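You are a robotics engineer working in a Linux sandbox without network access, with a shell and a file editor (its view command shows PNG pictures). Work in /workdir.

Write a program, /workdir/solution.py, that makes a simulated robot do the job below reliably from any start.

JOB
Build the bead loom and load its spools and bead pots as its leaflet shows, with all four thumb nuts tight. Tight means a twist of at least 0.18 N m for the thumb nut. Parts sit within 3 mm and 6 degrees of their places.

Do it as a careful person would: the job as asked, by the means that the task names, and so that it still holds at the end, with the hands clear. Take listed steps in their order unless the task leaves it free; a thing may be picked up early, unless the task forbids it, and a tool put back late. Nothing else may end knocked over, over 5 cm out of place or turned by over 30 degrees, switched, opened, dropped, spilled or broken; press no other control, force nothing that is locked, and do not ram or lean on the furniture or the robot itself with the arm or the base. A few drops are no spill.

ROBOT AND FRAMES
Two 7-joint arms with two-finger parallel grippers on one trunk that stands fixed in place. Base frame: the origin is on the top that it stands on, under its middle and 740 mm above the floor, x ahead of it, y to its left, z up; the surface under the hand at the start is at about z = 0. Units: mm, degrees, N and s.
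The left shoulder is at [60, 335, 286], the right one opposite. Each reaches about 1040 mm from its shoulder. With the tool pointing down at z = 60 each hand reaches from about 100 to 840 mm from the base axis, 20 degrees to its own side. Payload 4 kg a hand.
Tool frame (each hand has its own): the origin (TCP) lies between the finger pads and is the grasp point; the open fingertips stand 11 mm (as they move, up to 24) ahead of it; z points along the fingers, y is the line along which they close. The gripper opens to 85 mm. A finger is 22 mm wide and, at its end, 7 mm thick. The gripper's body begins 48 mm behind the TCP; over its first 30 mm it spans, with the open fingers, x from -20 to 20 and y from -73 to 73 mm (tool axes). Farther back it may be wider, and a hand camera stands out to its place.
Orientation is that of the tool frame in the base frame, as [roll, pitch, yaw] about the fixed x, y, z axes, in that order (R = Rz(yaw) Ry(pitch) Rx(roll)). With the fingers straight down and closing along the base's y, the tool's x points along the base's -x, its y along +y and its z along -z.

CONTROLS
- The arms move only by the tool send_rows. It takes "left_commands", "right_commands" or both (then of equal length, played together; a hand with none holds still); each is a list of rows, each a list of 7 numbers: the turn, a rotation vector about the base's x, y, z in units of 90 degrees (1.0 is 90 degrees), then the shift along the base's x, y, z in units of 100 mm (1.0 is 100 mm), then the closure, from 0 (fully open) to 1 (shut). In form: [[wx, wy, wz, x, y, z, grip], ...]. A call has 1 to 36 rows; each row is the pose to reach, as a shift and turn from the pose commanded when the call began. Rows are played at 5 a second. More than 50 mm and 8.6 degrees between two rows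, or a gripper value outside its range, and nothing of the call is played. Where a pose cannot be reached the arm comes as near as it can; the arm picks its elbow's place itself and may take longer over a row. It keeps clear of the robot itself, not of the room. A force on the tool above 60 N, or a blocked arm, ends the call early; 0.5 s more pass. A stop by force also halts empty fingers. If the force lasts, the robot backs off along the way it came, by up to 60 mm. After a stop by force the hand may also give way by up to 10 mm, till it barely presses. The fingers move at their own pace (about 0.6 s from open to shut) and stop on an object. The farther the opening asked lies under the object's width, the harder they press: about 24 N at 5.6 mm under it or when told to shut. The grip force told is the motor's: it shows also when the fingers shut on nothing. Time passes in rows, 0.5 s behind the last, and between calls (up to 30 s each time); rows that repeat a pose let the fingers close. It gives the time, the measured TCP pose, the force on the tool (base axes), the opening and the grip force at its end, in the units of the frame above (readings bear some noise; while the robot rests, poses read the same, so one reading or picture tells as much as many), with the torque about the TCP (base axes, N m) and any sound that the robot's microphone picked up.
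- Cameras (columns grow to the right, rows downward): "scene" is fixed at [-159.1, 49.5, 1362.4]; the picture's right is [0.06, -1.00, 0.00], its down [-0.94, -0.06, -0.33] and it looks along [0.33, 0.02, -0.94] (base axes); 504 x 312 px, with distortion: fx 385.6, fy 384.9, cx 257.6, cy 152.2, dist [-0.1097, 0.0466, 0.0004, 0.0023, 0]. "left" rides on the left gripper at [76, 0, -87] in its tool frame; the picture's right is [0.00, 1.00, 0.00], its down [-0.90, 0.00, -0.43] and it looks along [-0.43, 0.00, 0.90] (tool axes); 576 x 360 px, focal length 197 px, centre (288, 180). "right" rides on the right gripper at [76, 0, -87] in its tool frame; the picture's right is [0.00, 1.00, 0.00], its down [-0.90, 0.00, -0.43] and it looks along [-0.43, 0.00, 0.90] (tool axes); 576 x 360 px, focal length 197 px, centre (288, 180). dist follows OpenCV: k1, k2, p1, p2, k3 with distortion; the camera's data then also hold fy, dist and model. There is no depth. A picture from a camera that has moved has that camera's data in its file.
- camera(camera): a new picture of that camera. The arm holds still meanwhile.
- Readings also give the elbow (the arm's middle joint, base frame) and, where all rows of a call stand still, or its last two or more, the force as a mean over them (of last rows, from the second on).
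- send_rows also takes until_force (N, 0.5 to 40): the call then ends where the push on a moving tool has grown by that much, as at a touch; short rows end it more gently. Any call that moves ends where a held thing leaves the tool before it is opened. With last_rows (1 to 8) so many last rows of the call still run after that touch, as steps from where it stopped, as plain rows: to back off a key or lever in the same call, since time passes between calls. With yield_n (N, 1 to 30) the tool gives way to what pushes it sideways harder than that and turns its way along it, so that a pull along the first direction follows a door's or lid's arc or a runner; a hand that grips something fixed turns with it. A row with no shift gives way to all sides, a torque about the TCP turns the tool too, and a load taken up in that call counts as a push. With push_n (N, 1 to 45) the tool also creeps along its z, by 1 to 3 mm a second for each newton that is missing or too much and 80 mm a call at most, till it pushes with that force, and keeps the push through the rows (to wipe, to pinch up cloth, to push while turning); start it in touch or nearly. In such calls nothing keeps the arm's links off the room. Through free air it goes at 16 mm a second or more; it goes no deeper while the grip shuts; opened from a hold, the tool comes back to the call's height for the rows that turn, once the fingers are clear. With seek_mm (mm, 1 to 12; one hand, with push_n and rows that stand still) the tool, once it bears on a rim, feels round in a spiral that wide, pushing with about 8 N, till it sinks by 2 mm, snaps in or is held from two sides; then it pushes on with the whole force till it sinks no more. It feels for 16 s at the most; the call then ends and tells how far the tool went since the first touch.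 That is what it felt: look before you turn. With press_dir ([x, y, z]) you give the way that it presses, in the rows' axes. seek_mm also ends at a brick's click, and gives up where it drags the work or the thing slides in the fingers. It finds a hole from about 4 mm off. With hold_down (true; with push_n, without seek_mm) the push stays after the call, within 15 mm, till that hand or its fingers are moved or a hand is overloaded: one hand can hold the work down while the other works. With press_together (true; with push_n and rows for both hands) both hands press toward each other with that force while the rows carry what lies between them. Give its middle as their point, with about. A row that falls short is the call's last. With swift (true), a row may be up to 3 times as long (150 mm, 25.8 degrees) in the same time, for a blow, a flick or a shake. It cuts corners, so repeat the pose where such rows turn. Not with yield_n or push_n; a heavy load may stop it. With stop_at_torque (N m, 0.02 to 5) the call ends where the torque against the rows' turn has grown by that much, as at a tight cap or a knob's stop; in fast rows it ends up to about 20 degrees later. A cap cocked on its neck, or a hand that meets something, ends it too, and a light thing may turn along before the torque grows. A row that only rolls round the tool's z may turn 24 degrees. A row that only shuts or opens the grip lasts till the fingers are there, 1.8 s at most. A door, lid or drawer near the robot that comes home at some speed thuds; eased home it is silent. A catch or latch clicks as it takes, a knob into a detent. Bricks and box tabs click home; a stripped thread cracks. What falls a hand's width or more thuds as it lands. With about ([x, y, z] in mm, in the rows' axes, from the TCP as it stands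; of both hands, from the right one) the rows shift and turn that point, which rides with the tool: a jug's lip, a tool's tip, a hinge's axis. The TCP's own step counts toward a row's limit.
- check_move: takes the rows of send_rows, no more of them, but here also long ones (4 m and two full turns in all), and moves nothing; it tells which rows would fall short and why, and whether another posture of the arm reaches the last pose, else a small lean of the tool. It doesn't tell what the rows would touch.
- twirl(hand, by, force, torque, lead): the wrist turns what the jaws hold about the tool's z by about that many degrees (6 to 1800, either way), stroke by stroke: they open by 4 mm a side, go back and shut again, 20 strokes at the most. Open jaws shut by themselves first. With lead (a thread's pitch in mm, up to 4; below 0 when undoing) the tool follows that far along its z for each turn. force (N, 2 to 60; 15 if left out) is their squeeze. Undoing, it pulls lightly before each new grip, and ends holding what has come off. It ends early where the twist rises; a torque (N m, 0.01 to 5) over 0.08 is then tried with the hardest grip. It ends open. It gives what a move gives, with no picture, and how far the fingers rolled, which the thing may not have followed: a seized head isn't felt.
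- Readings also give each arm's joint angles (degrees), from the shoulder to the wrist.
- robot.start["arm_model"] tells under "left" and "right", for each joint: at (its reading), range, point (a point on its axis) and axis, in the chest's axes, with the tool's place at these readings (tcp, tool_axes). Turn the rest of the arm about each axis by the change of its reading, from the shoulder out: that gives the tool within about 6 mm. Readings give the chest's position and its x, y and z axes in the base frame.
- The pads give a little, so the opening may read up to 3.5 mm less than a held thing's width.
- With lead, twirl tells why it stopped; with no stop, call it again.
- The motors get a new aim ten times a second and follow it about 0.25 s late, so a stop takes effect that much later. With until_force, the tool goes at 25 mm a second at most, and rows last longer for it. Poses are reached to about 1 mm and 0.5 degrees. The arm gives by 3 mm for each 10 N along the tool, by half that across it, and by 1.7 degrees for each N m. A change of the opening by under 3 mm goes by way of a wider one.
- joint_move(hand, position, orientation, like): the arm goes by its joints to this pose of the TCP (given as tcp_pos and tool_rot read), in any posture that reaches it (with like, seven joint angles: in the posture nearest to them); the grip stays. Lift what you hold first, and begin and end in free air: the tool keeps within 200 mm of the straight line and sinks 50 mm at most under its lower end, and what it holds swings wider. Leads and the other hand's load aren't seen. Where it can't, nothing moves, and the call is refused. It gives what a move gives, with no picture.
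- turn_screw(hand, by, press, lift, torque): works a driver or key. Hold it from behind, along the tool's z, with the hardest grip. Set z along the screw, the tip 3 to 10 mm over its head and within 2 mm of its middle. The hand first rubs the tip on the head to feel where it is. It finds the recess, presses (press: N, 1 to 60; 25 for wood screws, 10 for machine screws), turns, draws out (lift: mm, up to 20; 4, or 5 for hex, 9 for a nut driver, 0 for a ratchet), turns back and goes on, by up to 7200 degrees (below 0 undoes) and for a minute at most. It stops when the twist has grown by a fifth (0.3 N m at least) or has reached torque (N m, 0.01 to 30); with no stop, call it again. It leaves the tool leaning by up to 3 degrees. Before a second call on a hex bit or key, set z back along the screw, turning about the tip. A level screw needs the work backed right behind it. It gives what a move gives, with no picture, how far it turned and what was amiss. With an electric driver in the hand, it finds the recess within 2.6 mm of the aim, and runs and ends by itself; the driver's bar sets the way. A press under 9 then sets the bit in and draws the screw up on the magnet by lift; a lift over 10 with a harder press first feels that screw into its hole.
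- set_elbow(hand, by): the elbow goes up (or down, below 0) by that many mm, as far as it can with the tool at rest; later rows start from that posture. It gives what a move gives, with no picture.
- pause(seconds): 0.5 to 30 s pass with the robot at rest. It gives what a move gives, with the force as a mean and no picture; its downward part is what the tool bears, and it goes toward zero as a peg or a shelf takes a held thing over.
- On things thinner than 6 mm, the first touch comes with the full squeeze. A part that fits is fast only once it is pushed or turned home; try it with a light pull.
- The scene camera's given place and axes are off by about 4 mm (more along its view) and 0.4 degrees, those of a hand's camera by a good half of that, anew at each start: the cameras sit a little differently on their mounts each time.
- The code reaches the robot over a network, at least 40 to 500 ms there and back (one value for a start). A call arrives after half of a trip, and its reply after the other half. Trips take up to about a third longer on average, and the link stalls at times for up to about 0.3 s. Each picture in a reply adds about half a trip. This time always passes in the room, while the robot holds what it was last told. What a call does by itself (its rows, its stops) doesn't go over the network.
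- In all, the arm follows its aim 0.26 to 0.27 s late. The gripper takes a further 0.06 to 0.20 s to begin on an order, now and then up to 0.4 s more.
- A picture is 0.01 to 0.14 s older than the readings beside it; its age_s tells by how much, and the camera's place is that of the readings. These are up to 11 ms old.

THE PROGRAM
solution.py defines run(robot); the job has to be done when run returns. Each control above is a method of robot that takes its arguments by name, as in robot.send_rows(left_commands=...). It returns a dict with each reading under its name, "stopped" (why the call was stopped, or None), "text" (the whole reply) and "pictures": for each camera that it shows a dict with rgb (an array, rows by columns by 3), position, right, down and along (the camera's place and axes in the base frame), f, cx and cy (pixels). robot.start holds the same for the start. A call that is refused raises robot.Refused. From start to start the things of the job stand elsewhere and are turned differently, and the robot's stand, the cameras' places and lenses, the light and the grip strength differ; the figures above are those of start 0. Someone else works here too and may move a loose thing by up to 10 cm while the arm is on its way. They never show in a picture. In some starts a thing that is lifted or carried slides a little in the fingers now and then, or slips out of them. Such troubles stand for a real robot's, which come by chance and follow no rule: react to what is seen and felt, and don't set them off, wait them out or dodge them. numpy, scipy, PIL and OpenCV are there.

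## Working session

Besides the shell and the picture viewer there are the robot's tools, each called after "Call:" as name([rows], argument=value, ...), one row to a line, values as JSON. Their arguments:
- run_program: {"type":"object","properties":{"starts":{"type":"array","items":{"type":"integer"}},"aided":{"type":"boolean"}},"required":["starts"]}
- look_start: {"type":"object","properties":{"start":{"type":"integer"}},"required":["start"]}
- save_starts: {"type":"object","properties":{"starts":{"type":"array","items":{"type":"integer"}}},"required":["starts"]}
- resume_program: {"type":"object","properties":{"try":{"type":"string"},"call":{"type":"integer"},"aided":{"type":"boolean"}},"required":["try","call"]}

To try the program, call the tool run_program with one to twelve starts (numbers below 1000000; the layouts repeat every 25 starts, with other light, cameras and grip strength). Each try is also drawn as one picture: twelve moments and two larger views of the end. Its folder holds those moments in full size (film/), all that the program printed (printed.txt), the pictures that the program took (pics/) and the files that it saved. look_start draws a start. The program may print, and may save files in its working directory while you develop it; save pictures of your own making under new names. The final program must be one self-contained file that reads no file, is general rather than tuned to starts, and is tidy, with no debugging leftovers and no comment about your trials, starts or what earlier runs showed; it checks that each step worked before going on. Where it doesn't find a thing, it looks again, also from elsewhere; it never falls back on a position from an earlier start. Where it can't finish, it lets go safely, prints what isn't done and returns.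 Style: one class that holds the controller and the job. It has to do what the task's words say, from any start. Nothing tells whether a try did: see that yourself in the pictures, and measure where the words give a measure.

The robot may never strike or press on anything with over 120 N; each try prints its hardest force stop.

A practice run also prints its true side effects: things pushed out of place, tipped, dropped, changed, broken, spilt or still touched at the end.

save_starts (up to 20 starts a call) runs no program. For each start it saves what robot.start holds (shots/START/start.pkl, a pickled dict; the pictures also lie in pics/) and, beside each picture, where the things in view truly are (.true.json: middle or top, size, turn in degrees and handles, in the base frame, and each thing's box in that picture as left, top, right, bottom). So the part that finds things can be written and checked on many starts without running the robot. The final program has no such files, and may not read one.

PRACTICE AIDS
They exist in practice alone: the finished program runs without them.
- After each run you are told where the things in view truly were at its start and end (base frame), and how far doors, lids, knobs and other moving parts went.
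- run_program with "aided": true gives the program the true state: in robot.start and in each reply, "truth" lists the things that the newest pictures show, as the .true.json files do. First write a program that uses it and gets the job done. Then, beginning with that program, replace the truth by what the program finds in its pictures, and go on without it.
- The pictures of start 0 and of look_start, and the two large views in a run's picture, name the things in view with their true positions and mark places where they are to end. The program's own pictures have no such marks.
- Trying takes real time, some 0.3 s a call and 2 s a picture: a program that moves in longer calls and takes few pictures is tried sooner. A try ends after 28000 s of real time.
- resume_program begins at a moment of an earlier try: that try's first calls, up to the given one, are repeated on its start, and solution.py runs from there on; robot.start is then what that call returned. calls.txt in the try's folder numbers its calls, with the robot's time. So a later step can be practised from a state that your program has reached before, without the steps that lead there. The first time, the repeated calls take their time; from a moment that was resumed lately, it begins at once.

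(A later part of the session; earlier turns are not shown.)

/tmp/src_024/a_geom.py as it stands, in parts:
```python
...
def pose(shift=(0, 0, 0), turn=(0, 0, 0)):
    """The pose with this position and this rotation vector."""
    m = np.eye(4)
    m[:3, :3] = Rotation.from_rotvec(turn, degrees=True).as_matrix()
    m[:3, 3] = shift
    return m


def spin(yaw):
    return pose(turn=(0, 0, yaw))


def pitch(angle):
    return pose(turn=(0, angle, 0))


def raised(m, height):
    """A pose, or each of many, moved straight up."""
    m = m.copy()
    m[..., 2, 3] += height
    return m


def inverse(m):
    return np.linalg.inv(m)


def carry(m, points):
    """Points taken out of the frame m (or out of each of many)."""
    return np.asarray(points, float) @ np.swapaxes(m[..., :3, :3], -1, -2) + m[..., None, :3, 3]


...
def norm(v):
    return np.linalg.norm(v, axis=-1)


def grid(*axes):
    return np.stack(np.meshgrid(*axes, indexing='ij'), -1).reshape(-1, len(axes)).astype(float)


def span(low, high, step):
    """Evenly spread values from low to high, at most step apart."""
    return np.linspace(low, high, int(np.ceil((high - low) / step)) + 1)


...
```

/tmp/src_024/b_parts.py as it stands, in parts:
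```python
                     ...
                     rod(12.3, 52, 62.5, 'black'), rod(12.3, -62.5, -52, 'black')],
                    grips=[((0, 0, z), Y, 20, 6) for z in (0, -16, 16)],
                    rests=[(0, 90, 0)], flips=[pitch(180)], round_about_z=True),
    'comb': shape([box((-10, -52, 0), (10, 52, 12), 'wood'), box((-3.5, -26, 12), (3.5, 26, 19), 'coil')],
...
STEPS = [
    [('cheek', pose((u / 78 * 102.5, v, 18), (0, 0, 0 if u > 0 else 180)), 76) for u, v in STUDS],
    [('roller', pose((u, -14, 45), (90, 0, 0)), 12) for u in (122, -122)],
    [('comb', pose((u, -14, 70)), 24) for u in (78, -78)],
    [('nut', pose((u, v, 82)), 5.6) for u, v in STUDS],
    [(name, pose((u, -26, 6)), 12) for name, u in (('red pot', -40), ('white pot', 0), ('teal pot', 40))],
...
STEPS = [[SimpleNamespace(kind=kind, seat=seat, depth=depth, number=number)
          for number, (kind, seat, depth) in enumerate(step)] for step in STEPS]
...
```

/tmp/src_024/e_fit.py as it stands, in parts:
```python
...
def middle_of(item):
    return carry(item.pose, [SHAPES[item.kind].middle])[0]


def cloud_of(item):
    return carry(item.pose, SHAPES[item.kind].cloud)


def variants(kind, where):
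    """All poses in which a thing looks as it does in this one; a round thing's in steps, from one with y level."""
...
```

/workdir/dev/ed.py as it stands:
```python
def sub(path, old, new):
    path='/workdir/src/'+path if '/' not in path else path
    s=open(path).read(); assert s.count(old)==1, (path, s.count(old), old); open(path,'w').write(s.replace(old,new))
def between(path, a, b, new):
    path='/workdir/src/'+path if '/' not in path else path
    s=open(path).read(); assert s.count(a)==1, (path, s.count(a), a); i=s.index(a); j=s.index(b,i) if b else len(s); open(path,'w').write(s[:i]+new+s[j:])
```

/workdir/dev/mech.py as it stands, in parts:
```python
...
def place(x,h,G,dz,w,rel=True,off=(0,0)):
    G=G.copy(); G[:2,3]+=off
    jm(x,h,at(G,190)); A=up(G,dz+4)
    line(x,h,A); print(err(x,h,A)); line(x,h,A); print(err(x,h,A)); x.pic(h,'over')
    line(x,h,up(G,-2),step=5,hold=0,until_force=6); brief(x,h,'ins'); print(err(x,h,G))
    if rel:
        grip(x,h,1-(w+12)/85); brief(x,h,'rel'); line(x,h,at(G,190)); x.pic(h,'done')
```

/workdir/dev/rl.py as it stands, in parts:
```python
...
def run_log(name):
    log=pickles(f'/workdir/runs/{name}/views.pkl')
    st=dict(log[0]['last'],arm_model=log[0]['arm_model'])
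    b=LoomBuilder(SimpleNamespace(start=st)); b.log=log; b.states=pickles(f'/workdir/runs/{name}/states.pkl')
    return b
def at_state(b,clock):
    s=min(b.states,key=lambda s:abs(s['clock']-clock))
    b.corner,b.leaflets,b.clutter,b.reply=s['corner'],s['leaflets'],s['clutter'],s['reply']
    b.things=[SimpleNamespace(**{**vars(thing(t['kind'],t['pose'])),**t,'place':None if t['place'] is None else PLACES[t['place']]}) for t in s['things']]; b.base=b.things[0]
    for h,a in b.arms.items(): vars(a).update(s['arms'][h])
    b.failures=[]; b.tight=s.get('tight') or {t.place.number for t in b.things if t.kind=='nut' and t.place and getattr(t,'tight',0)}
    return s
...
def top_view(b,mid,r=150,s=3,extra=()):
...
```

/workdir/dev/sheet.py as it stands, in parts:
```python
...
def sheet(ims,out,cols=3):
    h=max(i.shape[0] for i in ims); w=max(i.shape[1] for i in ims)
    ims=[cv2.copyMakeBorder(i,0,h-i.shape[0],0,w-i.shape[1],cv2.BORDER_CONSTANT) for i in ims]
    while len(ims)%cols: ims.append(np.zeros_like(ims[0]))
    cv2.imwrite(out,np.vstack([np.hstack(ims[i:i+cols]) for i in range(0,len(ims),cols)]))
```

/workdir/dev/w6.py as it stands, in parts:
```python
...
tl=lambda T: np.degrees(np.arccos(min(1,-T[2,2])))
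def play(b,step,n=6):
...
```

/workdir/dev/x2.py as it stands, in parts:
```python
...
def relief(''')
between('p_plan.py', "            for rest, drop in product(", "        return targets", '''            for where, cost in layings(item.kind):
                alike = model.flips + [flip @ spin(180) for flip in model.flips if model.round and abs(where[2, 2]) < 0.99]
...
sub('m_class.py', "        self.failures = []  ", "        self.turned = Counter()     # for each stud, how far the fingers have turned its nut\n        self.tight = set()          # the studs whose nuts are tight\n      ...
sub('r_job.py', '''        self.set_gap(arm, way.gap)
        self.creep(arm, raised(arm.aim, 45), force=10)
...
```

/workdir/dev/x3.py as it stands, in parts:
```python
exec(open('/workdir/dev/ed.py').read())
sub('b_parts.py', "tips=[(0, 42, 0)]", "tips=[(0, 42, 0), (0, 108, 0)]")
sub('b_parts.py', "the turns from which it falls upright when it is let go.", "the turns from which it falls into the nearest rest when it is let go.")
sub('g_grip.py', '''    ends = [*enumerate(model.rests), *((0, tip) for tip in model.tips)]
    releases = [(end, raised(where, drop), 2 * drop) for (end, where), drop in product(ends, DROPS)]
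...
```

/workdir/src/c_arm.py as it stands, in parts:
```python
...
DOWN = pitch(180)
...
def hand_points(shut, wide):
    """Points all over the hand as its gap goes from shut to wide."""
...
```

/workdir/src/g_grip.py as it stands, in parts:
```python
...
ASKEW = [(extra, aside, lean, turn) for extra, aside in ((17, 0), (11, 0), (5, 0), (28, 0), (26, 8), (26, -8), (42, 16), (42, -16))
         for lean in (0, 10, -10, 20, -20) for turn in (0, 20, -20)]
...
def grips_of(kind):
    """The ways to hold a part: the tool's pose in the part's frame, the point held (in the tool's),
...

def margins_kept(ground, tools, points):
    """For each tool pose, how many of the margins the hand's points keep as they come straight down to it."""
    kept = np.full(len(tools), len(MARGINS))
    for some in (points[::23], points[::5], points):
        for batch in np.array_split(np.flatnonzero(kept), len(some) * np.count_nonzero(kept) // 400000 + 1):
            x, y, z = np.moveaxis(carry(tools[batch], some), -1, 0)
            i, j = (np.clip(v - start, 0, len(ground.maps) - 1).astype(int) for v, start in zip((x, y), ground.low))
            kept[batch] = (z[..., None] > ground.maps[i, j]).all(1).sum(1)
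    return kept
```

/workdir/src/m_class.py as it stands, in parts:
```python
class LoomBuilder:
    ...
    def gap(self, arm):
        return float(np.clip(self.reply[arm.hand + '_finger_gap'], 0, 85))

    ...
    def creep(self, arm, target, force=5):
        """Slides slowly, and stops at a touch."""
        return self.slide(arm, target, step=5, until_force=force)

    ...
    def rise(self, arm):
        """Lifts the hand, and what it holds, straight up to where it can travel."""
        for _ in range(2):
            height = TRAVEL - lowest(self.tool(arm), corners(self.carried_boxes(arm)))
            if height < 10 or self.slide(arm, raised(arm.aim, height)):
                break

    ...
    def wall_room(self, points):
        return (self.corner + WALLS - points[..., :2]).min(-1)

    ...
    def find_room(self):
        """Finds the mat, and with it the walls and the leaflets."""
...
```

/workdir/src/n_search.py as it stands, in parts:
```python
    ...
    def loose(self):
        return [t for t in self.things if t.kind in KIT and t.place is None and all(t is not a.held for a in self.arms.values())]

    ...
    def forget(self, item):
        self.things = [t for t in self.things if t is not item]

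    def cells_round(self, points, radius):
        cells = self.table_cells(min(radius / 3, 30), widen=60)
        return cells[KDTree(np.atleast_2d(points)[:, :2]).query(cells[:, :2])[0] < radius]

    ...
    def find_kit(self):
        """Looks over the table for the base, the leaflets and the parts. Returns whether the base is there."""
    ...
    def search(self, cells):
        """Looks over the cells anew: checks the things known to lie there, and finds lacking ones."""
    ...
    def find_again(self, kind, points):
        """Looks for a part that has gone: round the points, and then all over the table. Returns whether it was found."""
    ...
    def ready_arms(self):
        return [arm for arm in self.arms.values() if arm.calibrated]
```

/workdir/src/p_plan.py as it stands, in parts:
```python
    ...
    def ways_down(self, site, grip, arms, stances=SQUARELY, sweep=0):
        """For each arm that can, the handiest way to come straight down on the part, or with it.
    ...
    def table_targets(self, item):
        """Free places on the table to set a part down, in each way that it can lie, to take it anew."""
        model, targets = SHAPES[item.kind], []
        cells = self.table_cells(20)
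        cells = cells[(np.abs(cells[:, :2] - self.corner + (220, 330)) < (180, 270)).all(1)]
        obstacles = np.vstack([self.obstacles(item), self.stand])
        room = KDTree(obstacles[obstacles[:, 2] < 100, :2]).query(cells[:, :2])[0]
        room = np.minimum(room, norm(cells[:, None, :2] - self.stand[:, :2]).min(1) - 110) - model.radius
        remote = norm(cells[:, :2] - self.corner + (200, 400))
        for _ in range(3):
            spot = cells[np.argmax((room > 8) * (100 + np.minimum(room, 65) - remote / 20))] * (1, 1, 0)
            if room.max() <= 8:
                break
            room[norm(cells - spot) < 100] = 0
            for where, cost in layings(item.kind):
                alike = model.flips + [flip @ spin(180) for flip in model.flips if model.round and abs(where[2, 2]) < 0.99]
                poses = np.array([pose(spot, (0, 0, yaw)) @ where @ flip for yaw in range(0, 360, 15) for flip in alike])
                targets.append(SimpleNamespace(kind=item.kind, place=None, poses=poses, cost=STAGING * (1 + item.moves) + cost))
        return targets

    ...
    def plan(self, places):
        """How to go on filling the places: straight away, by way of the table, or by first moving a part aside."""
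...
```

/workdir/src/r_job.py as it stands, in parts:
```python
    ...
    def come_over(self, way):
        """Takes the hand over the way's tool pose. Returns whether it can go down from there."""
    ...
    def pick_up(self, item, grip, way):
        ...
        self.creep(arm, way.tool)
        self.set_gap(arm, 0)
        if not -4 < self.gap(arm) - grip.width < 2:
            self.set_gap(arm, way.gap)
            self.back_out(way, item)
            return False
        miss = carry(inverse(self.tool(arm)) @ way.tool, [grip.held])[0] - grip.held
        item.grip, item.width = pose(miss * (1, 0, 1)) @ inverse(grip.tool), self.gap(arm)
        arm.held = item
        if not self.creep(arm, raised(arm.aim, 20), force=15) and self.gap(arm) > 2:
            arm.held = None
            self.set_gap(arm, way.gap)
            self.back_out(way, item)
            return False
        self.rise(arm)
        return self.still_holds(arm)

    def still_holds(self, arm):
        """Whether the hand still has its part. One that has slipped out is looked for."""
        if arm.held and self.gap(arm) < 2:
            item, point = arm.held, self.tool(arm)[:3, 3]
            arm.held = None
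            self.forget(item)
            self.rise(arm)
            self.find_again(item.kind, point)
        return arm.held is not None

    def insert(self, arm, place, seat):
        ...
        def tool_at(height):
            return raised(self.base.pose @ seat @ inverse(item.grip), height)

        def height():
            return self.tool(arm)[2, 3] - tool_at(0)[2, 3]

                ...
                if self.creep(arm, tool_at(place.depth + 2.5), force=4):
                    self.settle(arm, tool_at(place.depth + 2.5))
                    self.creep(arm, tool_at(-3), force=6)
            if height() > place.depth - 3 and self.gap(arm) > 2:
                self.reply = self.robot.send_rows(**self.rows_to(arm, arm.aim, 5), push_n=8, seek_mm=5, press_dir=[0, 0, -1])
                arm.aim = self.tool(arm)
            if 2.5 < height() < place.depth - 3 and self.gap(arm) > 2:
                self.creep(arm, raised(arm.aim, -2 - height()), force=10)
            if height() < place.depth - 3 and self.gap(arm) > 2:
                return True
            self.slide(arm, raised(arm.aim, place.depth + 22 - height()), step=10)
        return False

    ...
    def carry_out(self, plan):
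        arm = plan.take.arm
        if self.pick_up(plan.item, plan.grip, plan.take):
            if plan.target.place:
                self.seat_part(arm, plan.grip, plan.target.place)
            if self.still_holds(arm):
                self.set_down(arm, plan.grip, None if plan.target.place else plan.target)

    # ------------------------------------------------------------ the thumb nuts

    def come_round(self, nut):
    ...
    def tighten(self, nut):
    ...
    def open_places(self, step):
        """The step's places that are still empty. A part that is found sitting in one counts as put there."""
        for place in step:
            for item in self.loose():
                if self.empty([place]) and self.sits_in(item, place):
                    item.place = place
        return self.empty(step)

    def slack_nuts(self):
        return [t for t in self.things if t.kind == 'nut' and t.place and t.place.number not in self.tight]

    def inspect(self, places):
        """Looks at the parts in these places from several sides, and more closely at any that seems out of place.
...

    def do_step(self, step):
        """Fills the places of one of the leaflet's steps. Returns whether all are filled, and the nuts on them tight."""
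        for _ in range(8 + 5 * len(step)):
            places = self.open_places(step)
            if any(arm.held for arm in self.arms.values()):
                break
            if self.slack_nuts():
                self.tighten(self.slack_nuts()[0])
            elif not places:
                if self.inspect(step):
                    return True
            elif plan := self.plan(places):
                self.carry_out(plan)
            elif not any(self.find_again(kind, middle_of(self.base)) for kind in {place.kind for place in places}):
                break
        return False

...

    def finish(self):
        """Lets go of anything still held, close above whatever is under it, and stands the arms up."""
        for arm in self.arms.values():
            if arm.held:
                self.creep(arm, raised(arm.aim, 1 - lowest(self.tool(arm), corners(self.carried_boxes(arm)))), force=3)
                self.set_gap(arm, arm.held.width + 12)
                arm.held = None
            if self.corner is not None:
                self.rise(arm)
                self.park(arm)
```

View /workdir/v/a.png

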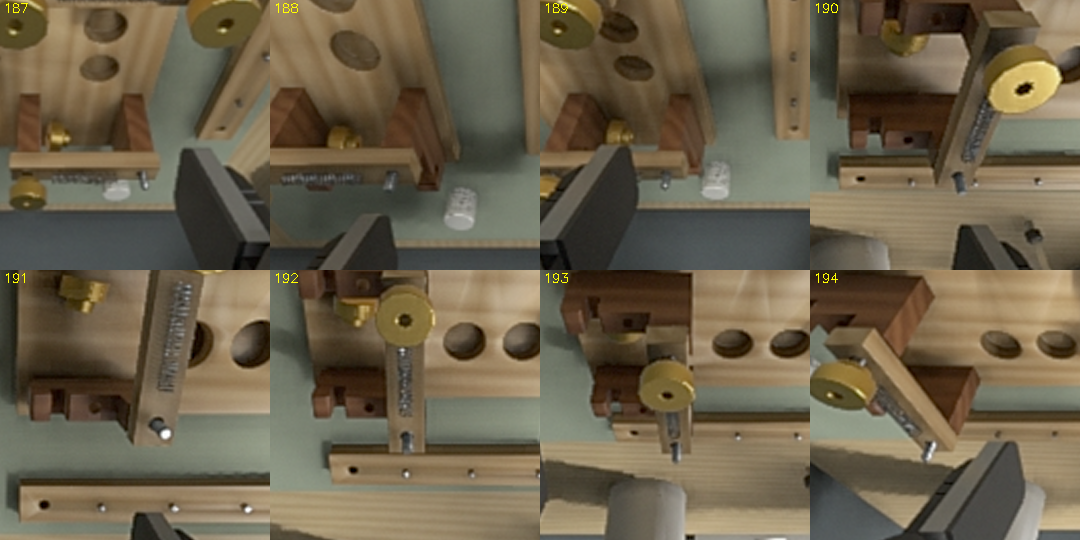

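```bash
cd /workdir && python3 - <<'E'
exec(open('/workdir/dev/ed.py').read())
sub('b_parts.py',"grips=[((0, 0, z), Y, 20, 6) for z in (0, -16, 16)],\n","grips=[((0, 0, z), Y, 20, 6) for z in (0, -16, 16)], lifts=[((0, 0, z), Y, 23.5, 6) for z in (-57, 57)],\n")
sub('g_grip.py','''def margins_kept(''','''def side_rooms(ground, item, shifts, above=4):
    """How far a part on the table stays from all that is higher than above, if it is moved by each of the shifts;
    below 0 where it lies under something."""
    free = ground.maps[..., 0] < above + 2
    room = ndimage.distance_transform_edt(free) - ndimage.distance_transform_edt(~free)
    i, j = np.clip(cloud_of(item)[::3, :2] + shifts[:, None, :2] - ground.low, 0, len(room) - 1).astype(int).T
    return room[i, j].min(0)


@cache
def pushers():
    """Poses of the shut hand in which its fingertips hover just over the origin."""
    found = []
    for lean, way, roll in grid((0, 20, 40, 58), range(0, 360, 45), range(0, 360, 90)):
        if lean or not way:
            tool = spin(way) @ pitch(lean) @ spin(roll) @ DOWN
            points = carry(tool, hand_points(0, 0))
            tips = points[points[:, 2] < points[:, 2].min() + 5]
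            found.append(pose((*-tips[:, :2].mean(0), 2.6 - tips[:, 2].min())) @ tool)
    return np.array(found)


def margins_kept(''')
between('p_plan.py','''        obstacles = np.vstack([self.obstacles(item), self.stand])
        room = KDTree''','''            room[norm(cells - spot)''','''        if item.moves:
            cells = cells[norm(cells - middle_of(item)) > 80]
        obstacles = self.obstacles(item)
        room = KDTree(obstacles[obstacles[:, 2] < 100, :2]).query(cells[:, :2])[0]
        leeway = np.minimum(norm(cells[:, None, :2] - self.stand[:, :2]).min(1), self.wall_room(cells) + 20)
        room = np.minimum(room, leeway - 110) - model.radius
        appeal = 100 + np.minimum(leeway, 260) / 4 - norm(cells[:, :2] - self.corner + (200, 400)) / 20
        for _ in range(3):
            spot = cells[np.argmax((room > 8) * (appeal + np.minimum(room, 65)))] * (1, 1, 0)
            if room.max() <= 8:
                break
''')
s=open('src/p_plan.py').read()
open('src/p_plan.py','w').write(s.rstrip('\n')+'''

    def way_out(self, item):
        """The shortest level shift that takes a part on the table out from under whatever overhangs it."""
        cloud, ground = cloud_of(item), self.site(item, [item.pose]).ground
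        shifts = np.array(sorted(grid(range(-80, 81, 4), range(-80, 81, 4), [0]), key=norm))
        if cloud[:, 2].min() > 3 or side_rooms(ground, item, shifts[:1], cloud[:, 2].max() + 3)[0] > 0:
            return shifts[0]
        return shifts[np.argmax(side_rooms(ground, item, shifts) > 2)]

    def plan_push(self, item):
        """A way down behind a part on the table, with the shift that pushes it to more open ground; None if there is none."""
        site, ways = self.site(item, [item.pose], own=True), []
        frames, lengths = [pose(middle_of(item) * (1, 1, 0), (0, 0, heading)) for heading in range(0, 360, 15)], np.arange(0, 131, 10)
        shut = SimpleNamespace(tool=np.eye(4), held=np.zeros(3), width=0)
        for frame in frames:
            ahead, local = frame[:3, 0], carry(inverse(frame), cloud_of(item))
            rooms = side_rooms(site.ground, item, np.outer(lengths, ahead))
            gains = np.minimum(rooms, 45) - rooms[0] - lengths / 8
            gains *= np.minimum.accumulate(rooms) > min(rooms[0], 2) - 2
            if gains.max() < 5 or rooms[0] < -9 or local[:, 2].min() > 3:
                continue
            behind, length = local[np.abs(local[:, 1]) < 18, 0].min() - 19, lengths[gains.argmax()] + 10
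            site.poses = np.vstack([frame @ pose((behind, aside, 0)) @ pushers() for aside in (0, -6, 6)])
            for along in span(0, length, 12):
                site.poses = site.poses[margins_kept(site.ground, pose(along * ahead) @ site.poses, hand_points(0, 0)) > 0]
            if len(site.poses):
                for way in self.ways_down(site, shut, self.ready_arms(), [(0, 0, 0, 0)]).values():
                    way.shift, way.cost = length * ahead, way.cost - gains.max() / 3
                    ways.append(way)
        return min(ways, key=lambda way: way.cost, default=None)
''')
sub('r_job.py','''        arm.held = item
        if not self.creep(arm, raised(arm.aim, 20), force=15) and self.gap(arm) > 2:
''','''        arm.held, item.last_held = item, arm.aim[:3, 3]
        shift = self.way_out(item)
        if shift.any():
            self.creep(arm, pose(shift + 2 * Z) @ arm.aim, force=6)
        if not self.creep(arm, raised(arm.aim, 110 if shift.any() else 20), force=15) and self.gap(arm) > 2:
''')
between('r_job.py','''        """Whether the hand still has its part. One''','''        return arm.held is not None''','''        """Whether the hand still has its part. One that has slipped out is looked for along the hand's way."""
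        item, point = arm.held, self.tool(arm)[:3, 3]
        if item and self.gap(arm) > 2:
            item.last_held = point
        elif item:
            arm.held = None
            self.forget(item)
            self.rise(arm)
            self.find_again(item.kind, np.linspace(item.last_held, point, 8))
''')
sub('r_job.py','''            if height() < place.depth - 3 and self.gap(arm) > 2:
                return True
''','''            if height() < place.depth - 3 and self.gap(arm) > 2 and norm((self.tool(arm) - tool_at(0))[:2, 3]) < 6.5:
                return True
''')
sub('r_job.py','''    # ------------------------------------------------------------ the thumb nuts
''','''    def push_out(self, item):
        """Pushes a part that can't be gripped out of its tight spot, and looks at it anew. Returns whether there was a way to."""
        way = self.plan_push(item)
        if way and self.come_over(way):
            arm = way.arm
            self.failures.append((arm, way.tool))
            if self.creep(arm, way.tool, force=3):
                self.creep(arm, pose(way.shift) @ way.tool, force=3)
                self.creep(arm, pose(-4 * way.shift / norm(way.shift)) @ arm.aim)
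            self.creep(arm, raised(arm.aim, 110), force=10)
            self.rise(arm)
        self.search(self.cells_round(np.linspace(middle_of(item), middle_of(item) + (way.shift if way else 0), 4), 90))
        return way is not None

    # ------------------------------------------------------------ the thumb nuts
''')
between('r_job.py','    def do_step(','    def finish(','''    def free_up(self, places):
        """For when no part can be taken to the places: looks for lost ones, or else pushes one free. Returns whether it did."""
        kinds = {place.kind for place in places}
        return (any(self.find_again(kind, middle_of(self.base)) for kind in kinds)
                or any(self.push_out(item) for item in self.loose() if item.kind in kinds))

    def do_step(self, step):
        """Fills the places of one of the leaflet's steps. Returns whether all are filled, and the nuts on them tight."""
        setbacks = 0
        for _ in range(12 + 5 * len(step)):
            places = self.open_places(step)
            if any(arm.held for arm in self.arms.values()) or setbacks == 2:
                break
            if self.slack_nuts():
                self.tighten(self.slack_nuts()[0])
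            elif not places:
                if self.inspect(step):
                    return True
            elif plan := self.plan(places):
                self.carry_out(plan)
            elif not self.free_up(places):
                setbacks += 1
        return False

    def build(self):
        """Does the job as far as it can be done, and returns what is left.
        The rollers and the pots, which nothing holds in, are checked once more at the end."""
        if not self.find_room() or not self.find_kit():
            return ["the loom's base wasn't found"]
        self.views = []
        checked = all(self.do_step(step) for step in STEPS + [STEPS[1], STEPS[4]])
        left = ([f'a {place.kind} is not in its place' for step in STEPS for place in self.open_places(step)]
                + ['a thumb nut is not tight' for _ in self.slack_nuts()])
        return left if left or checked else ['the parts could not all be checked']

''')
E
cat > /tmp/q.py <<'E'
exec(open('/workdir/dev/w6.py').read())
ims=[]
for name,clock,kind,c in (('024_start13',1404,'pin',(370,244)),('024_start12',921,'roller',(27,-31)),('024_start11',1760,'teal pot',(-52,35)),('022_start7',1766,'pin',(226,470))):
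    b=run_log(name); at_state(b,clock); t=min([t for t in b.loose() if t.kind==kind],key=lambda t:norm(middle_of(t)[:2]-c))
    t0=time.time(); out=b.way_out(t); t1=time.time(); w=b.plan_push(t); print(name,'out',out,f'{t1-t0:.1f} {time.time()-t1:.1f}s',w and (w.arm.hand,w.shift,round(w.cost),round(tl(w.tool))))
    ims.append(top_view(b,middle_of(t),r=130,s=2,extra=np.vstack([carry(w.tool,hand_points(0,0)[hand_points(0,0)[:,2]>-10]),np.linspace(w.tool[:3,3],w.tool[:3,3]+w.shift,30)]) if w else []))
    if kind in('roller','teal pot'): print(*play(b,[p for s in STEPS for p in s if p.kind==kind]))
sheet(ims,'/workdir/v/a.png',2)
b=run_log('024_start15'); at_state(b,1067); print(*play(b,STEPS[3])); t=[t for t in b.things if t.kind=='nut']
b=run_log('024_start15'); at_state(b,1067); p=b.plan(b.open_places(STEPS[3])); print(p.take.gap,p.take.top[:3,3],p.take.joints)
E
python3 /tmp/q.py
```

```text
024_start13 out [0. 0. 0.] 0.1 0.4s None
024_start12 out [-20. -60.   0.] 0.1 0.3s None
False ['NONE 1s']
024_start11 out [ 0. 32.  0.] 0.0 0.3s None
False ['NONE 4s']
022_start7 out [-8.  0.  0.] 0.1 0.4s None
True ['nut 0>seat l c19=g1+12+5 t45/45 7s']
36.7 [ 78.65 421.69 157.89] [-21.29  26.1   30.   134.83   4.19  64.41  20.37]
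```

View /workdir/v/a.png

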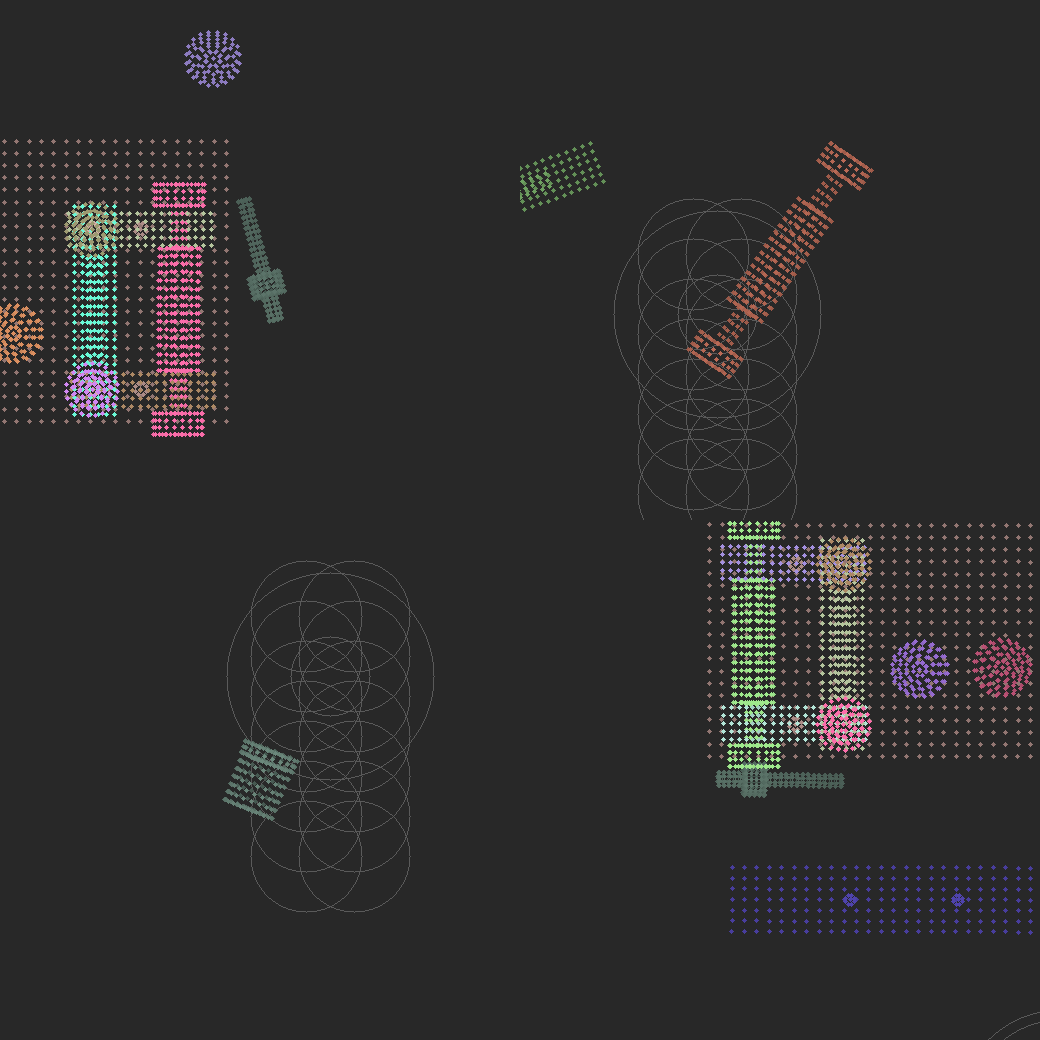

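```bash
cd /workdir && python3 - <<'E'
exec(open('/workdir/dev/ed.py').read())
sub('g_grip.py','''points[:, 2].min() + 5]
            found.append(pose((*-tips[:, :2].mean(0), 2.6''','''points[:, 2].min() + 8]
            found.append(pose((*-(tips.min(0) + tips.max(0))[:2] / 2, 2.6''')
sub('p_plan.py','for aside in (0, -6, 6)])','for aside in (0, -5, 5, -10, 10)])')
E
cat > /tmp/q.py <<'E'
exec(open('/workdir/dev/w6.py').read())
print(Counter((g.width,g.cost) for g in grips_of('roller')))
for name,clock,kind,c in (('024_start13',1404,'pin',(370,244)),('022_start7',1766,'pin',(226,470))):
    b=run_log(name); at_state(b,clock); item=min([t for t in b.loose() if t.kind==kind],key=lambda t:norm(middle_of(t)[:2]-c))
    site=b.site(item,[item.pose],own=True); lengths=np.arange(0,131,10)
    for heading in range(0,360,15):
        frame=pose(middle_of(item)*(1,1,0),(0,0,heading)); ahead,local=frame[:3,0],carry(inverse(frame),cloud_of(item))
        rooms=side_rooms(site.ground,item,np.outer(lengths,ahead)); gains=np.minimum(rooms,45)-rooms[0]-lengths/8; gains*=np.minimum.accumulate(rooms)>min(rooms[0],2)-2
        if gains.max()<5: continue
        behind=local[np.abs(local[:,1])<18,0].min()-19; P=np.vstack([frame@pose((behind,a,0))@pushers() for a in (0,-5,5,-10,10)]); ns=[]
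        for along in span(0,lengths[gains.argmax()]+10,12): P=P[margins_kept(site.ground,pose(along*ahead)@P,hand_points(0,0))>0]; ns.append(len(P))
        print(heading,rooms.round()[:9],round(behind),ns)
    w=b.plan_push(item); print(w and (w.arm.hand,w.shift,round(w.cost),round(tl(w.tool))))
b=run_log('024_start12'); at_state(b,921); t=[t for t in b.loose() if t.kind=='roller'][0]; site=b.site(t,variants('roller',t.pose),own=True)
for g in grips_of('roller'):
    if g.width>21:
        w=b.ways_down(site,g,b.ready_arms(),ASKEW); print(g.cost,g.held,{h:(round(x.cost),round(tl(x.tool))) for h,x in w.items()})
E
python3 /tmp/q.py
```

```text
Counter({(20, 2): 128, (23.5, 4): 114, (20, 1): 78, (23.5, 5): 76, (23.5, 9): 76, (20, 3): 68, (20, 7): 64, (23.5, 3): 38, (20, 6): 32, (20, 0): 14})
195 [ 5.  8. 10. 13. 15. 18. 21. 23. 26.] -50 [0, 0, 0, 0, 0, 0, 0, 0, 0, 0, 0, 0, 0]
210 [ 5. 10. 15. 20. 25. 30. 35. 40. 45.] -50 [0, 0, 0, 0, 0, 0, 0, 0, 0]
225 [ 5. 12. 19. 26. 33. 40. 48. 55. 62.] -47 [0, 0, 0, 0, 0, 0, 0]
240 [ 5. 14. 22. 31. 40. 48. 57. 66. 74.] -41 [0, 0, 0, 0, 0, 0]
255 [ 5. 15. 24. 34. 44. 53. 63. 73. 82.] -33 [0, 0, 0, 0, 0, 0]
270 [ 5. 15. 25. 35. 45. 55. 65. 75. 85.] -26 [0, 0, 0, 0, 0, 0]
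285 [ 5. 15. 24. 34. 44. 53. 63. 73. 82.] -27 [0, 0, 0, 0, 0, 0]
300 [ 5. 14. 22. 31. 40. 48. 57. 66. 73.] -31 [0, 0, 0, 0, 0, 0]
315 [ 5. 12. 19. 26. 33. 40. 48. 52. 57.] -35 [0, 0, 0, 0, 0, 0, 0]
330 [ 5. 10. 15. 20. 25. 32. 32. 35. 39.] -41 [0, 0, 0, 0, 0, 0, 0, 0, 0]
345 [ 5.  8. 10. 13. 17. 20. 17. 17. 20.] -47 [0, 0, 0, 0, 0, 0]
None
90 [-3. -3.  2.  3.  3.  4.  5.  9. 16.] -50 [31, 23, 17, 12, 5, 2, 2, 2, 2, 2, 2]
105 [-3. -1.  4. 11. 14. 16. 19. 25. 29.] -49 [0, 0, 0, 0, 0, 0, 0, 0, 0, 0, 0]
120 [-3.  3.  8. 16. 20. 15. 10.  7. 14.] -47 [0, 0, 0, 0, 0, 0, 0, 0, 0, 0, 0, 0]
135 [-3.  5. 12. 16. 11.  4. -4. -7.  1.] -40 [0, 0, 0, 0, 0]
150 [ -3.   6.  15.   9.   3.  -5. -13. -17. -10.] -31 [0, 0, 0, 0]
165 [ -3.   7.  16.   6.  -4. -10. -17. -12.  -3.] -26 [0, 0, 0, 0]
180 [ -3.   8.  15.   5.  -6. -15. -17. -15.  -5.] -27 [0, 0, 0, 0]
195 [ -3.   7.  16.   6.  -4. -14. -17. -17.  -8.] -32 [0, 0, 0, 0]
210 [ -3.   6.  15.   9.   1.  -9. -17. -17. -16.] -35 [0, 0, 0, 0]
225 [ -3.   5.  12.  14.   7.  -1.  -8. -15. -17.] -42 [0, 0, 0, 0, 0]
240 [-3.  3.  8. 16. 15. 10.  5. -1. -6.] -47 [0, 0, 0, 0, 0]
255 [-3. -1.  4. 10. 13. 16. 18. 17. 15.] -50 [31, 0, 0, 0, 0, 0, 0]
None
4 [ 0.    0.   20.18] {'left': (10, 6)}
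3 [ 0.    0.   18.18] {'left': (12, 6)}
5 [-7.    0.   20.18] {'left': (9, 10)}
4 [-7.    0.   18.18] {'left': (10, 6)}
5 [ 7.    0.   20.18] {}
4 [ 7.    0.   18.18] {}
9 [-9.    0.   22.18] {'left': (10, 6)}
9 [ 9.    0.   22.18] {}
4 [ 0.    0.   20.18] {}
3 [ 0.    0.   18.18] {}
5 [-7.    0.   20.18] {}
4 [-7.    0.   18.18] {}
5 [ 7.    0.   20.18] {}
4 [ 7.    0.   18.18] {}
9 [-9.    0.   22.18] {}
9 [ 9.    0.   22.18] {}
4 [ 0.    0.   20.18] {}
3 [ 0.    0.   18.18] {}
5 [-7.    0.   20.18] {}
4 [-7.    0.   18.18] {}
5 [ 7.    0.   20.18] {}
4 [ 7.    0.   18.18] {}
9 [-9.    0.   22.18] {}
9 [ 9.    0.   22.18] {}
4 [ 0.    0.   20.18] {}
3 [ 0.    0.   18.18] {}
5 [-7.    0.   20.18] {}
4 [-7.    0.   18.18] {}
5 [ 7.    0.   20.18] {}
4 [ 7.    0.   18.18] {}
9 [-9.    0.   22.18] {}
9 [ 9.    0.   22.18] {}
4 [ 0.    0.   20.18] {}
3 [ 0.    0.   18.18] {}
5 [-7.    0.   20.18] {}
4 [-7.    0.   18.18] {}
5 [ 7.    0.   20.18] {}
4 [ 7.    0.   18.18] {}
9 [-9.    0.   22.18] {}
9 [ 9.    0.   22.18] {}
4 [ 0.    0.   20.18] {}
3 [ 0.    0.   18.18] {}
5 [-7.    0.   20.18] {}
4 [-7.    0.   18.18] {}
5 [ 7.    0.   20.18] {}
4 [ 7.    0.   18.18] {}
9 [-9.    0.   22.18] {}
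9 [ 9.    0.   22.18] {}
4 [ 0.    0.   20.18] {}
3 [ 0.    0.   18.18] {}
5 [-7.    0.   20.18] {}
4 [-7.    0.   18.18] {}
5 [ 7.    0.   20.18] {}
4 [ 7.    0.   18.18] {}
9 [-9.    0.   22.18] {}
9 [ 9.    0.   22.18] {}
4 [ 0.    0.   20.18] {}
3 [ 0.    0.   18.18] {}
5 [-7.    0.   20.18] {}
4 [-7.    0.   18.18] {}
5 [ 7.    0.   20.18] {'left': (13, 10)}
4 [ 7.    0.   18.18] {}
9 [-9.    0.   22.18] {}
9 [ 9.    0.   22.18] {'left': (12, 20)}
4 [ 0.    0.   20.18] {'left': (9, 15)}
3 [ 0.    0.   18.18] {'left': (22, 24)}
5 [-7.    0.   20.18] {'left': (11, 14)}
4 [-7.    0.   18.18] {'left': (13, 15)}
5 [ 7.    0.   20.18] {'left': (19, 21)}
4 [ 7.    0.   18.18] {}
9 [-9.    0.   22.18] {'left': (10, 21)}
9 [ 9.    0.   22.18] {'left': (9, 15)}
4 [ 0.    0.   20.18] {'left': (5, 30), 'right': (11, 30)}
3 [ 0.    0.   18.18] {}
5 [-7.    0.   20.18] {'left': (5, 30), 'right': (9, 32)}
4 [-7.    0.   18.18] {'left': (5, 30), 'right': (9, 32)}
5 [ 7.    0.   20.18] {}
4 [ 7.    0.   18.18] {}
9 [-9.    0.   22.18] {'left': (3, 30), 'right': (6, 33)}
9 [ 9.    0.   22.18] {'left': (17, 26)}
4 [ 0.    0.   20.18] {}
3 [ 0.    0.   18.18] {}
5 [-7.    0.   20.18] {'left': (6, 45), 'right': (9, 43)}
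4 [-7.    0.   18.18] {'left': (6, 45), 'right': (9, 43)}
5 [ 7.    0.   20.18] {}
4 [ 7.    0.   18.18] {}
9 [-9.    0.   22.18] {'left': (6, 45), 'right': (8, 44)}
9 [ 9.    0.   22.18] {}
4 [ 0.    0.   20.18] {}
3 [ 0.    0.   18.18] {}
5 [-7.    0.   20.18] {'left': (10, 60), 'right': (12, 59)}
4 [-7.    0.   18.18] {'left': (10, 60), 'right': (12, 61)}
5 [ 7.    0.   20.18] {}
4 [ 7.    0.   18.18] {}
9 [-9.    0.   22.18] {'left': (10, 60), 'right': (12, 59)}
9 [ 9.    0.   22.18] {}
4 [ 0.    0.   20.18] {}
3 [ 0.    0.   18.18] {}
5 [-7.    0.   20.18] {}
4 [-7.    0.   18.18] {}
5 [ 7.    0.   20.18] {}
4 [ 7.    0.   18.18] {}
9 [-9.    0.   22.18] {}
9 [ 9.    0.   22.18] {}
4 [ 0.    0.   20.18] {}
3 [ 0.    0.   18.18] {}
5 [-7.    0.   20.18] {}
4 [-7.    0.   18.18] {}
5 [ 7.    0.   20.18] {}
4 [ 7.    0.   18.18] {}
9 [-9.    0.   22.18] {}
9 [ 9.    0.   22.18] {}
4 [ 0.    0.   20.18] {}
3 [ 0.    0.   18.18] {}
5 [-7.    0.   20.18] {}
4 [-7.    0.   18.18] {}
5 [ 7.    0.   20.18] {}
4 [ 7.    0.   18.18] {}
9 [-9.    0.   22.18] {}
9 [ 9.    0.   22.18] {}
4 [ 0.    0.   20.18] {}
3 [ 0.    0.   18.18] {}
5 [-7.    0.   20.18] {}
4 [-7.    0.   18.18] {}
5 [ 7.    0.   20.18] {}
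4 [ 7.    0.   18.18] {}
9 [-9.    0.   22.18] {}
9 [ 9.    0.   22.18] {}
4 [ 0.    0.   20.18] {}
3 [ 0.    0.   18.18] {}
5 [-7.    0.   20.18] {}
4 [-7.    0.   18.18] {}
5 [ 7.    0.   20.18] {'left': (6, 45), 'right': (7, 43)}
4 [ 7.    0.   18.18] {'left': (6, 45), 'right': (7, 43)}
9 [-9.    0.   22.18] {}
9 [ 9.    0.   22.18] {'left': (6, 45), 'right': (7, 43)}
4 [ 0.    0.   20.18] {'left': (3, 30), 'right': (4, 29)}
3 [ 0.    0.   18.18] {}
5 [-7.    0.   20.18] {}
4 [-7.    0.   18.18] {}
5 [ 7.    0.   20.18] {'left': (3, 30), 'right': (4, 29)}
4 [ 7.    0.   18.18] {'left': (3, 30), 'right': (4, 29)}
9 [-9.    0.   22.18] {'left': (17, 26), 'right': (17, 26)}
9 [ 9.    0.   22.18] {'left': (3, 30), 'right': (4, 29)}
4 [ 0.    0.   20.18] {'left': (3, 15), 'right': (4, 15)}
3 [ 0.    0.   18.18] {'left': (5, 17), 'right': (6, 15)}
5 [-7.    0.   20.18] {'left': (1, 15), 'right': (4, 17)}
4 [-7.    0.   18.18] {'left': (7, 12), 'right': (8, 12)}
5 [ 7.    0.   20.18] {'left': (6, 21), 'right': (10, 12)}
4 [ 7.    0.   18.18] {'left': (6, 21), 'right': (13, 12)}
9 [-9.    0.   22.18] {'left': (1, 15), 'right': (2, 15)}
9 [ 9.    0.   22.18] {'left': (6, 21), 'right': (13, 12)}
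4 [ 0.    0.   20.18] {}
3 [ 0.    0.   18.18] {}
5 [-7.    0.   20.18] {}
4 [-7.    0.   18.18] {}
5 [ 7.    0.   20.18] {'left': (13, 10)}
4 [ 7.    0.   18.18] {}
9 [-9.    0.   22.18] {}
9 [ 9.    0.   22.18] {'left': (12, 20)}
4 [ 0.    0.   20.18] {'left': (9, 15)}
3 [ 0.    0.   18.18] {'left': (22, 24)}
5 [-7.    0.   20.18] {'left': (11, 14)}
4 [-7.    0.   18.18] {'left': (13, 15)}
5 [ 7.    0.   20.18] {'left': (19, 21)}
4 [ 7.    0.   18.18] {}
9 [-9.    0.   22.18] {'left': (10, 21)}
9 [ 9.    0.   22.18] {'left': (9, 15)}
4 [ 0.    0.   20.18] {'left': (5, 30), 'right': (11, 30)}
3 [ 0.    0.   18.18] {}
5 [-7.    0.   20.18] {'left': (5, 30), 'right': (9, 32)}
4 [-7.    0.   18.18] {'left': (5, 30), 'right': (9, 32)}
5 [ 7.    0.   20.18] {}
4 [ 7.    0.   18.18] {}
9 [-9.    0.   22.18] {'left': (3, 30), 'right': (6, 33)}
9 [ 9.    0.   22.18] {'left': (17, 26)}
4 [ 0.    0.   20.18] {}
3 [ 0.    0.   18.18] {}
5 [-7.    0.   20.18] {'left': (6, 45), 'right': (9, 43)}
4 [-7.    0.   18.18] {'left': (6, 45), 'right': (9, 43)}
5 [ 7.    0.   20.18] {}
4 [ 7.    0.   18.18] {}
9 [-9.    0.   22.18] {'left': (6, 45), 'right': (8, 44)}
9 [ 9.    0.   22.18] {}
4 [ 0.    0.   20.18] {}
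3 [ 0.    0.   18.18] {}
5 [-7.    0.   20.18] {'left': (10, 60), 'right': (12, 59)}
4 [-7.    0.   18.18] {'left': (10, 60), 'right': (12, 61)}
5 [ 7.    0.   20.18] {}
4 [ 7.    0.   18.18] {}
9 [-9.    0.   22.18] {'left': (10, 60), 'right': (12, 59)}
9 [ 9.    0.   22.18] {}
4 [ 0.    0.   20.18] {}
3 [ 0.    0.   18.18] {}
5 [-7.    0.   20.18] {}
4 [-7.    0.   18.18] {}
5 [ 7.    0.   20.18] {}
4 [ 7.    0.   18.18] {}
9 [-9.    0.   22.18] {}
9 [ 9.    0.   22.18] {}
4 [ 0.    0.   20.18] {}
3 [ 0.    0.   18.18] {}
5 [-7.    0.   20.18] {}
4 [-7.    0.   18.18] {}
5 [ 7.    0.   20.18] {}
4 [ 7.    0.   18.18] {}
9 [-9.    0.   22.18] {}
9 [ 9.    0.   22.18] {}
4 [ 0.    0.   20.18] {}
3 [ 0.    0.   18.18] {}
5 [-7.    0.   20.18] {}
4 [-7.    0.   18.18] {}
5 [ 7.    0.   20.18] {}
4 [ 7.    0.   18.18] {}
9 [-9.    0.   22.18] {}
9 [ 9.    0.   22.18] {}
4 [ 0.    0.   20.18] {}
3 [ 0.    0.   18.18] {}
5 [-7.    0.   20.18] {}
4 [-7.    0.   18.18] {}
5 [ 7.    0.   20.18] {}
4 [ 7.    0.   18.18] {}
9 [-9.    0.   22.18] {}
9 [ 9.    0.   22.18] {}
4 [ 0.    0.   20.18] {}
3 [ 0.    0.   18.18] {}
5 [-7.    0.   20.18] {}
4 [-7.    0.   18.18] {}
5 [ 7.    0.   20.18] {'left': (6, 45), 'right': (7, 43)}
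4 [ 7.    0.   18.18] {'left': (6, 45), 'right': (7, 43)}
9 [-9.    0.   22.18] {}
9 [ 9.    0.   22.18] {'left': (6, 45), 'right': (7, 43)}
4 [ 0.    0.   20.18] {'left': (3, 30), 'right': (4, 29)}
3 [ 0.    0.   18.18] {}
5 [-7.    0.   20.18] {}
4 [-7.    0.   18.18] {}
5 [ 7.    0.   20.18] {'left': (3, 30), 'right': (4, 29)}
4 [ 7.    0.   18.18] {'left': (3, 30), 'right': (4, 29)}
9 [-9.    0.   22.18] {'left': (17, 26), 'right': (17, 26)}
9 [ 9.    0.   22.18] {'left': (3, 30), 'right': (4, 29)}
4 [ 0.    0.   20.18] {'left': (3, 15), 'right': (4, 15)}
3 [ 0.    0.   18.18] {'left': (5, 17), 'right': (6, 15)}
5 [-7.    0.   20.18] {'left': (1, 15), 'right': (4, 17)}
4 [-7.    0.   18.18] {'left': (7, 12), 'right': (8, 12)}
5 [ 7.    0.   20.18] {'left': (6, 21), 'right': (10, 12)}
4 [ 7.    0.   18.18] {'left': (6, 21), 'right': (13, 12)}
9 [-9.    0.   22.18] {'left': (1, 15), 'right': (2, 15)}
9 [ 9.    0.   22.18] {'left': (6, 21), 'right': (13, 12)}
4 [ 0.    0.   20.18] {'left': (10, 6)}
3 [ 0.    0.   18.18] {'left': (12, 6)}
5 [-7.    0.   20.18] {'left': (9, 10)}
4 [-7.    0.   18.18] {'left': (10, 6)}
5 [ 7.    0.   20.18] {}
4 [ 7.    0.   18.18] {}
9 [-9.    0.   22.18] {'left': (10, 6)}
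9 [ 9.    0.   22.18] {}
4 [ 0.    0.   20.18] {}
3 [ 0.    0.   18.18] {}
5 [-7.    0.   20.18] {}
4 [-7.    0.   18.18] {}
5 [ 7.    0.   20.18] {}
4 [ 7.    0.   18.18] {}
9 [-9.    0.   22.18] {}
9 [ 9.    0.   22.18] {}
4 [ 0.    0.   20.18] {}
3 [ 0.    0.   18.18] {}
5 [-7.    0.   20.18] {}
4 [-7.    0.   18.18] {}
5 [ 7.    0.   20.18] {}
4 [ 7.    0.   18.18] {}
9 [-9.    0.   22.18] {}
9 [ 9.    0.   22.18] {}
4 [ 0.    0.   20.18] {}
3 [ 0.    0.   18.18] {}
5 [-7.    0.   20.18] {}
4 [-7.    0.   18.18] {}
5 [ 7.    0.   20.18] {}
4 [ 7.    0.   18.18] {}
9 [-9.    0.   22.18] {}
9 [ 9.    0.   22.18] {}
4 [ 0.    0.   20.18] {}
3 [ 0.    0.   18.18] {}
5 [-7.    0.   20.18] {}
4 [-7.    0.   18.18] {}
5 [ 7.    0.   20.18] {}
4 [ 7.    0.   18.18] {}
9 [-9.    0.   22.18] {}
9 [ 9.    0.   22.18] {}
4 [ 0.    0.   20.18] {}
3 [ 0.    0.   18.18] {}
5 [-7.    0.   20.18] {}
4 [-7.    0.   18.18] {}
5 [ 7.    0.   20.18] {}
4 [ 7.    0.   18.18] {}
9 [-9.    0.   22.18] {}
9 [ 9.    0.   22.18] {}
4 [ 0.    0.   20.18] {}
3 [ 0.    0.   18.18] {}
5 [-7.    0.   20.18] {}
4 [-7.    0.   18.18] {}
5 [ 7.    0.   20.18] {}
4 [ 7.    0.   18.18] {}
9 [-9.    0.   22.18] {}
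9 [ 9.    0.   22.18] {}
```

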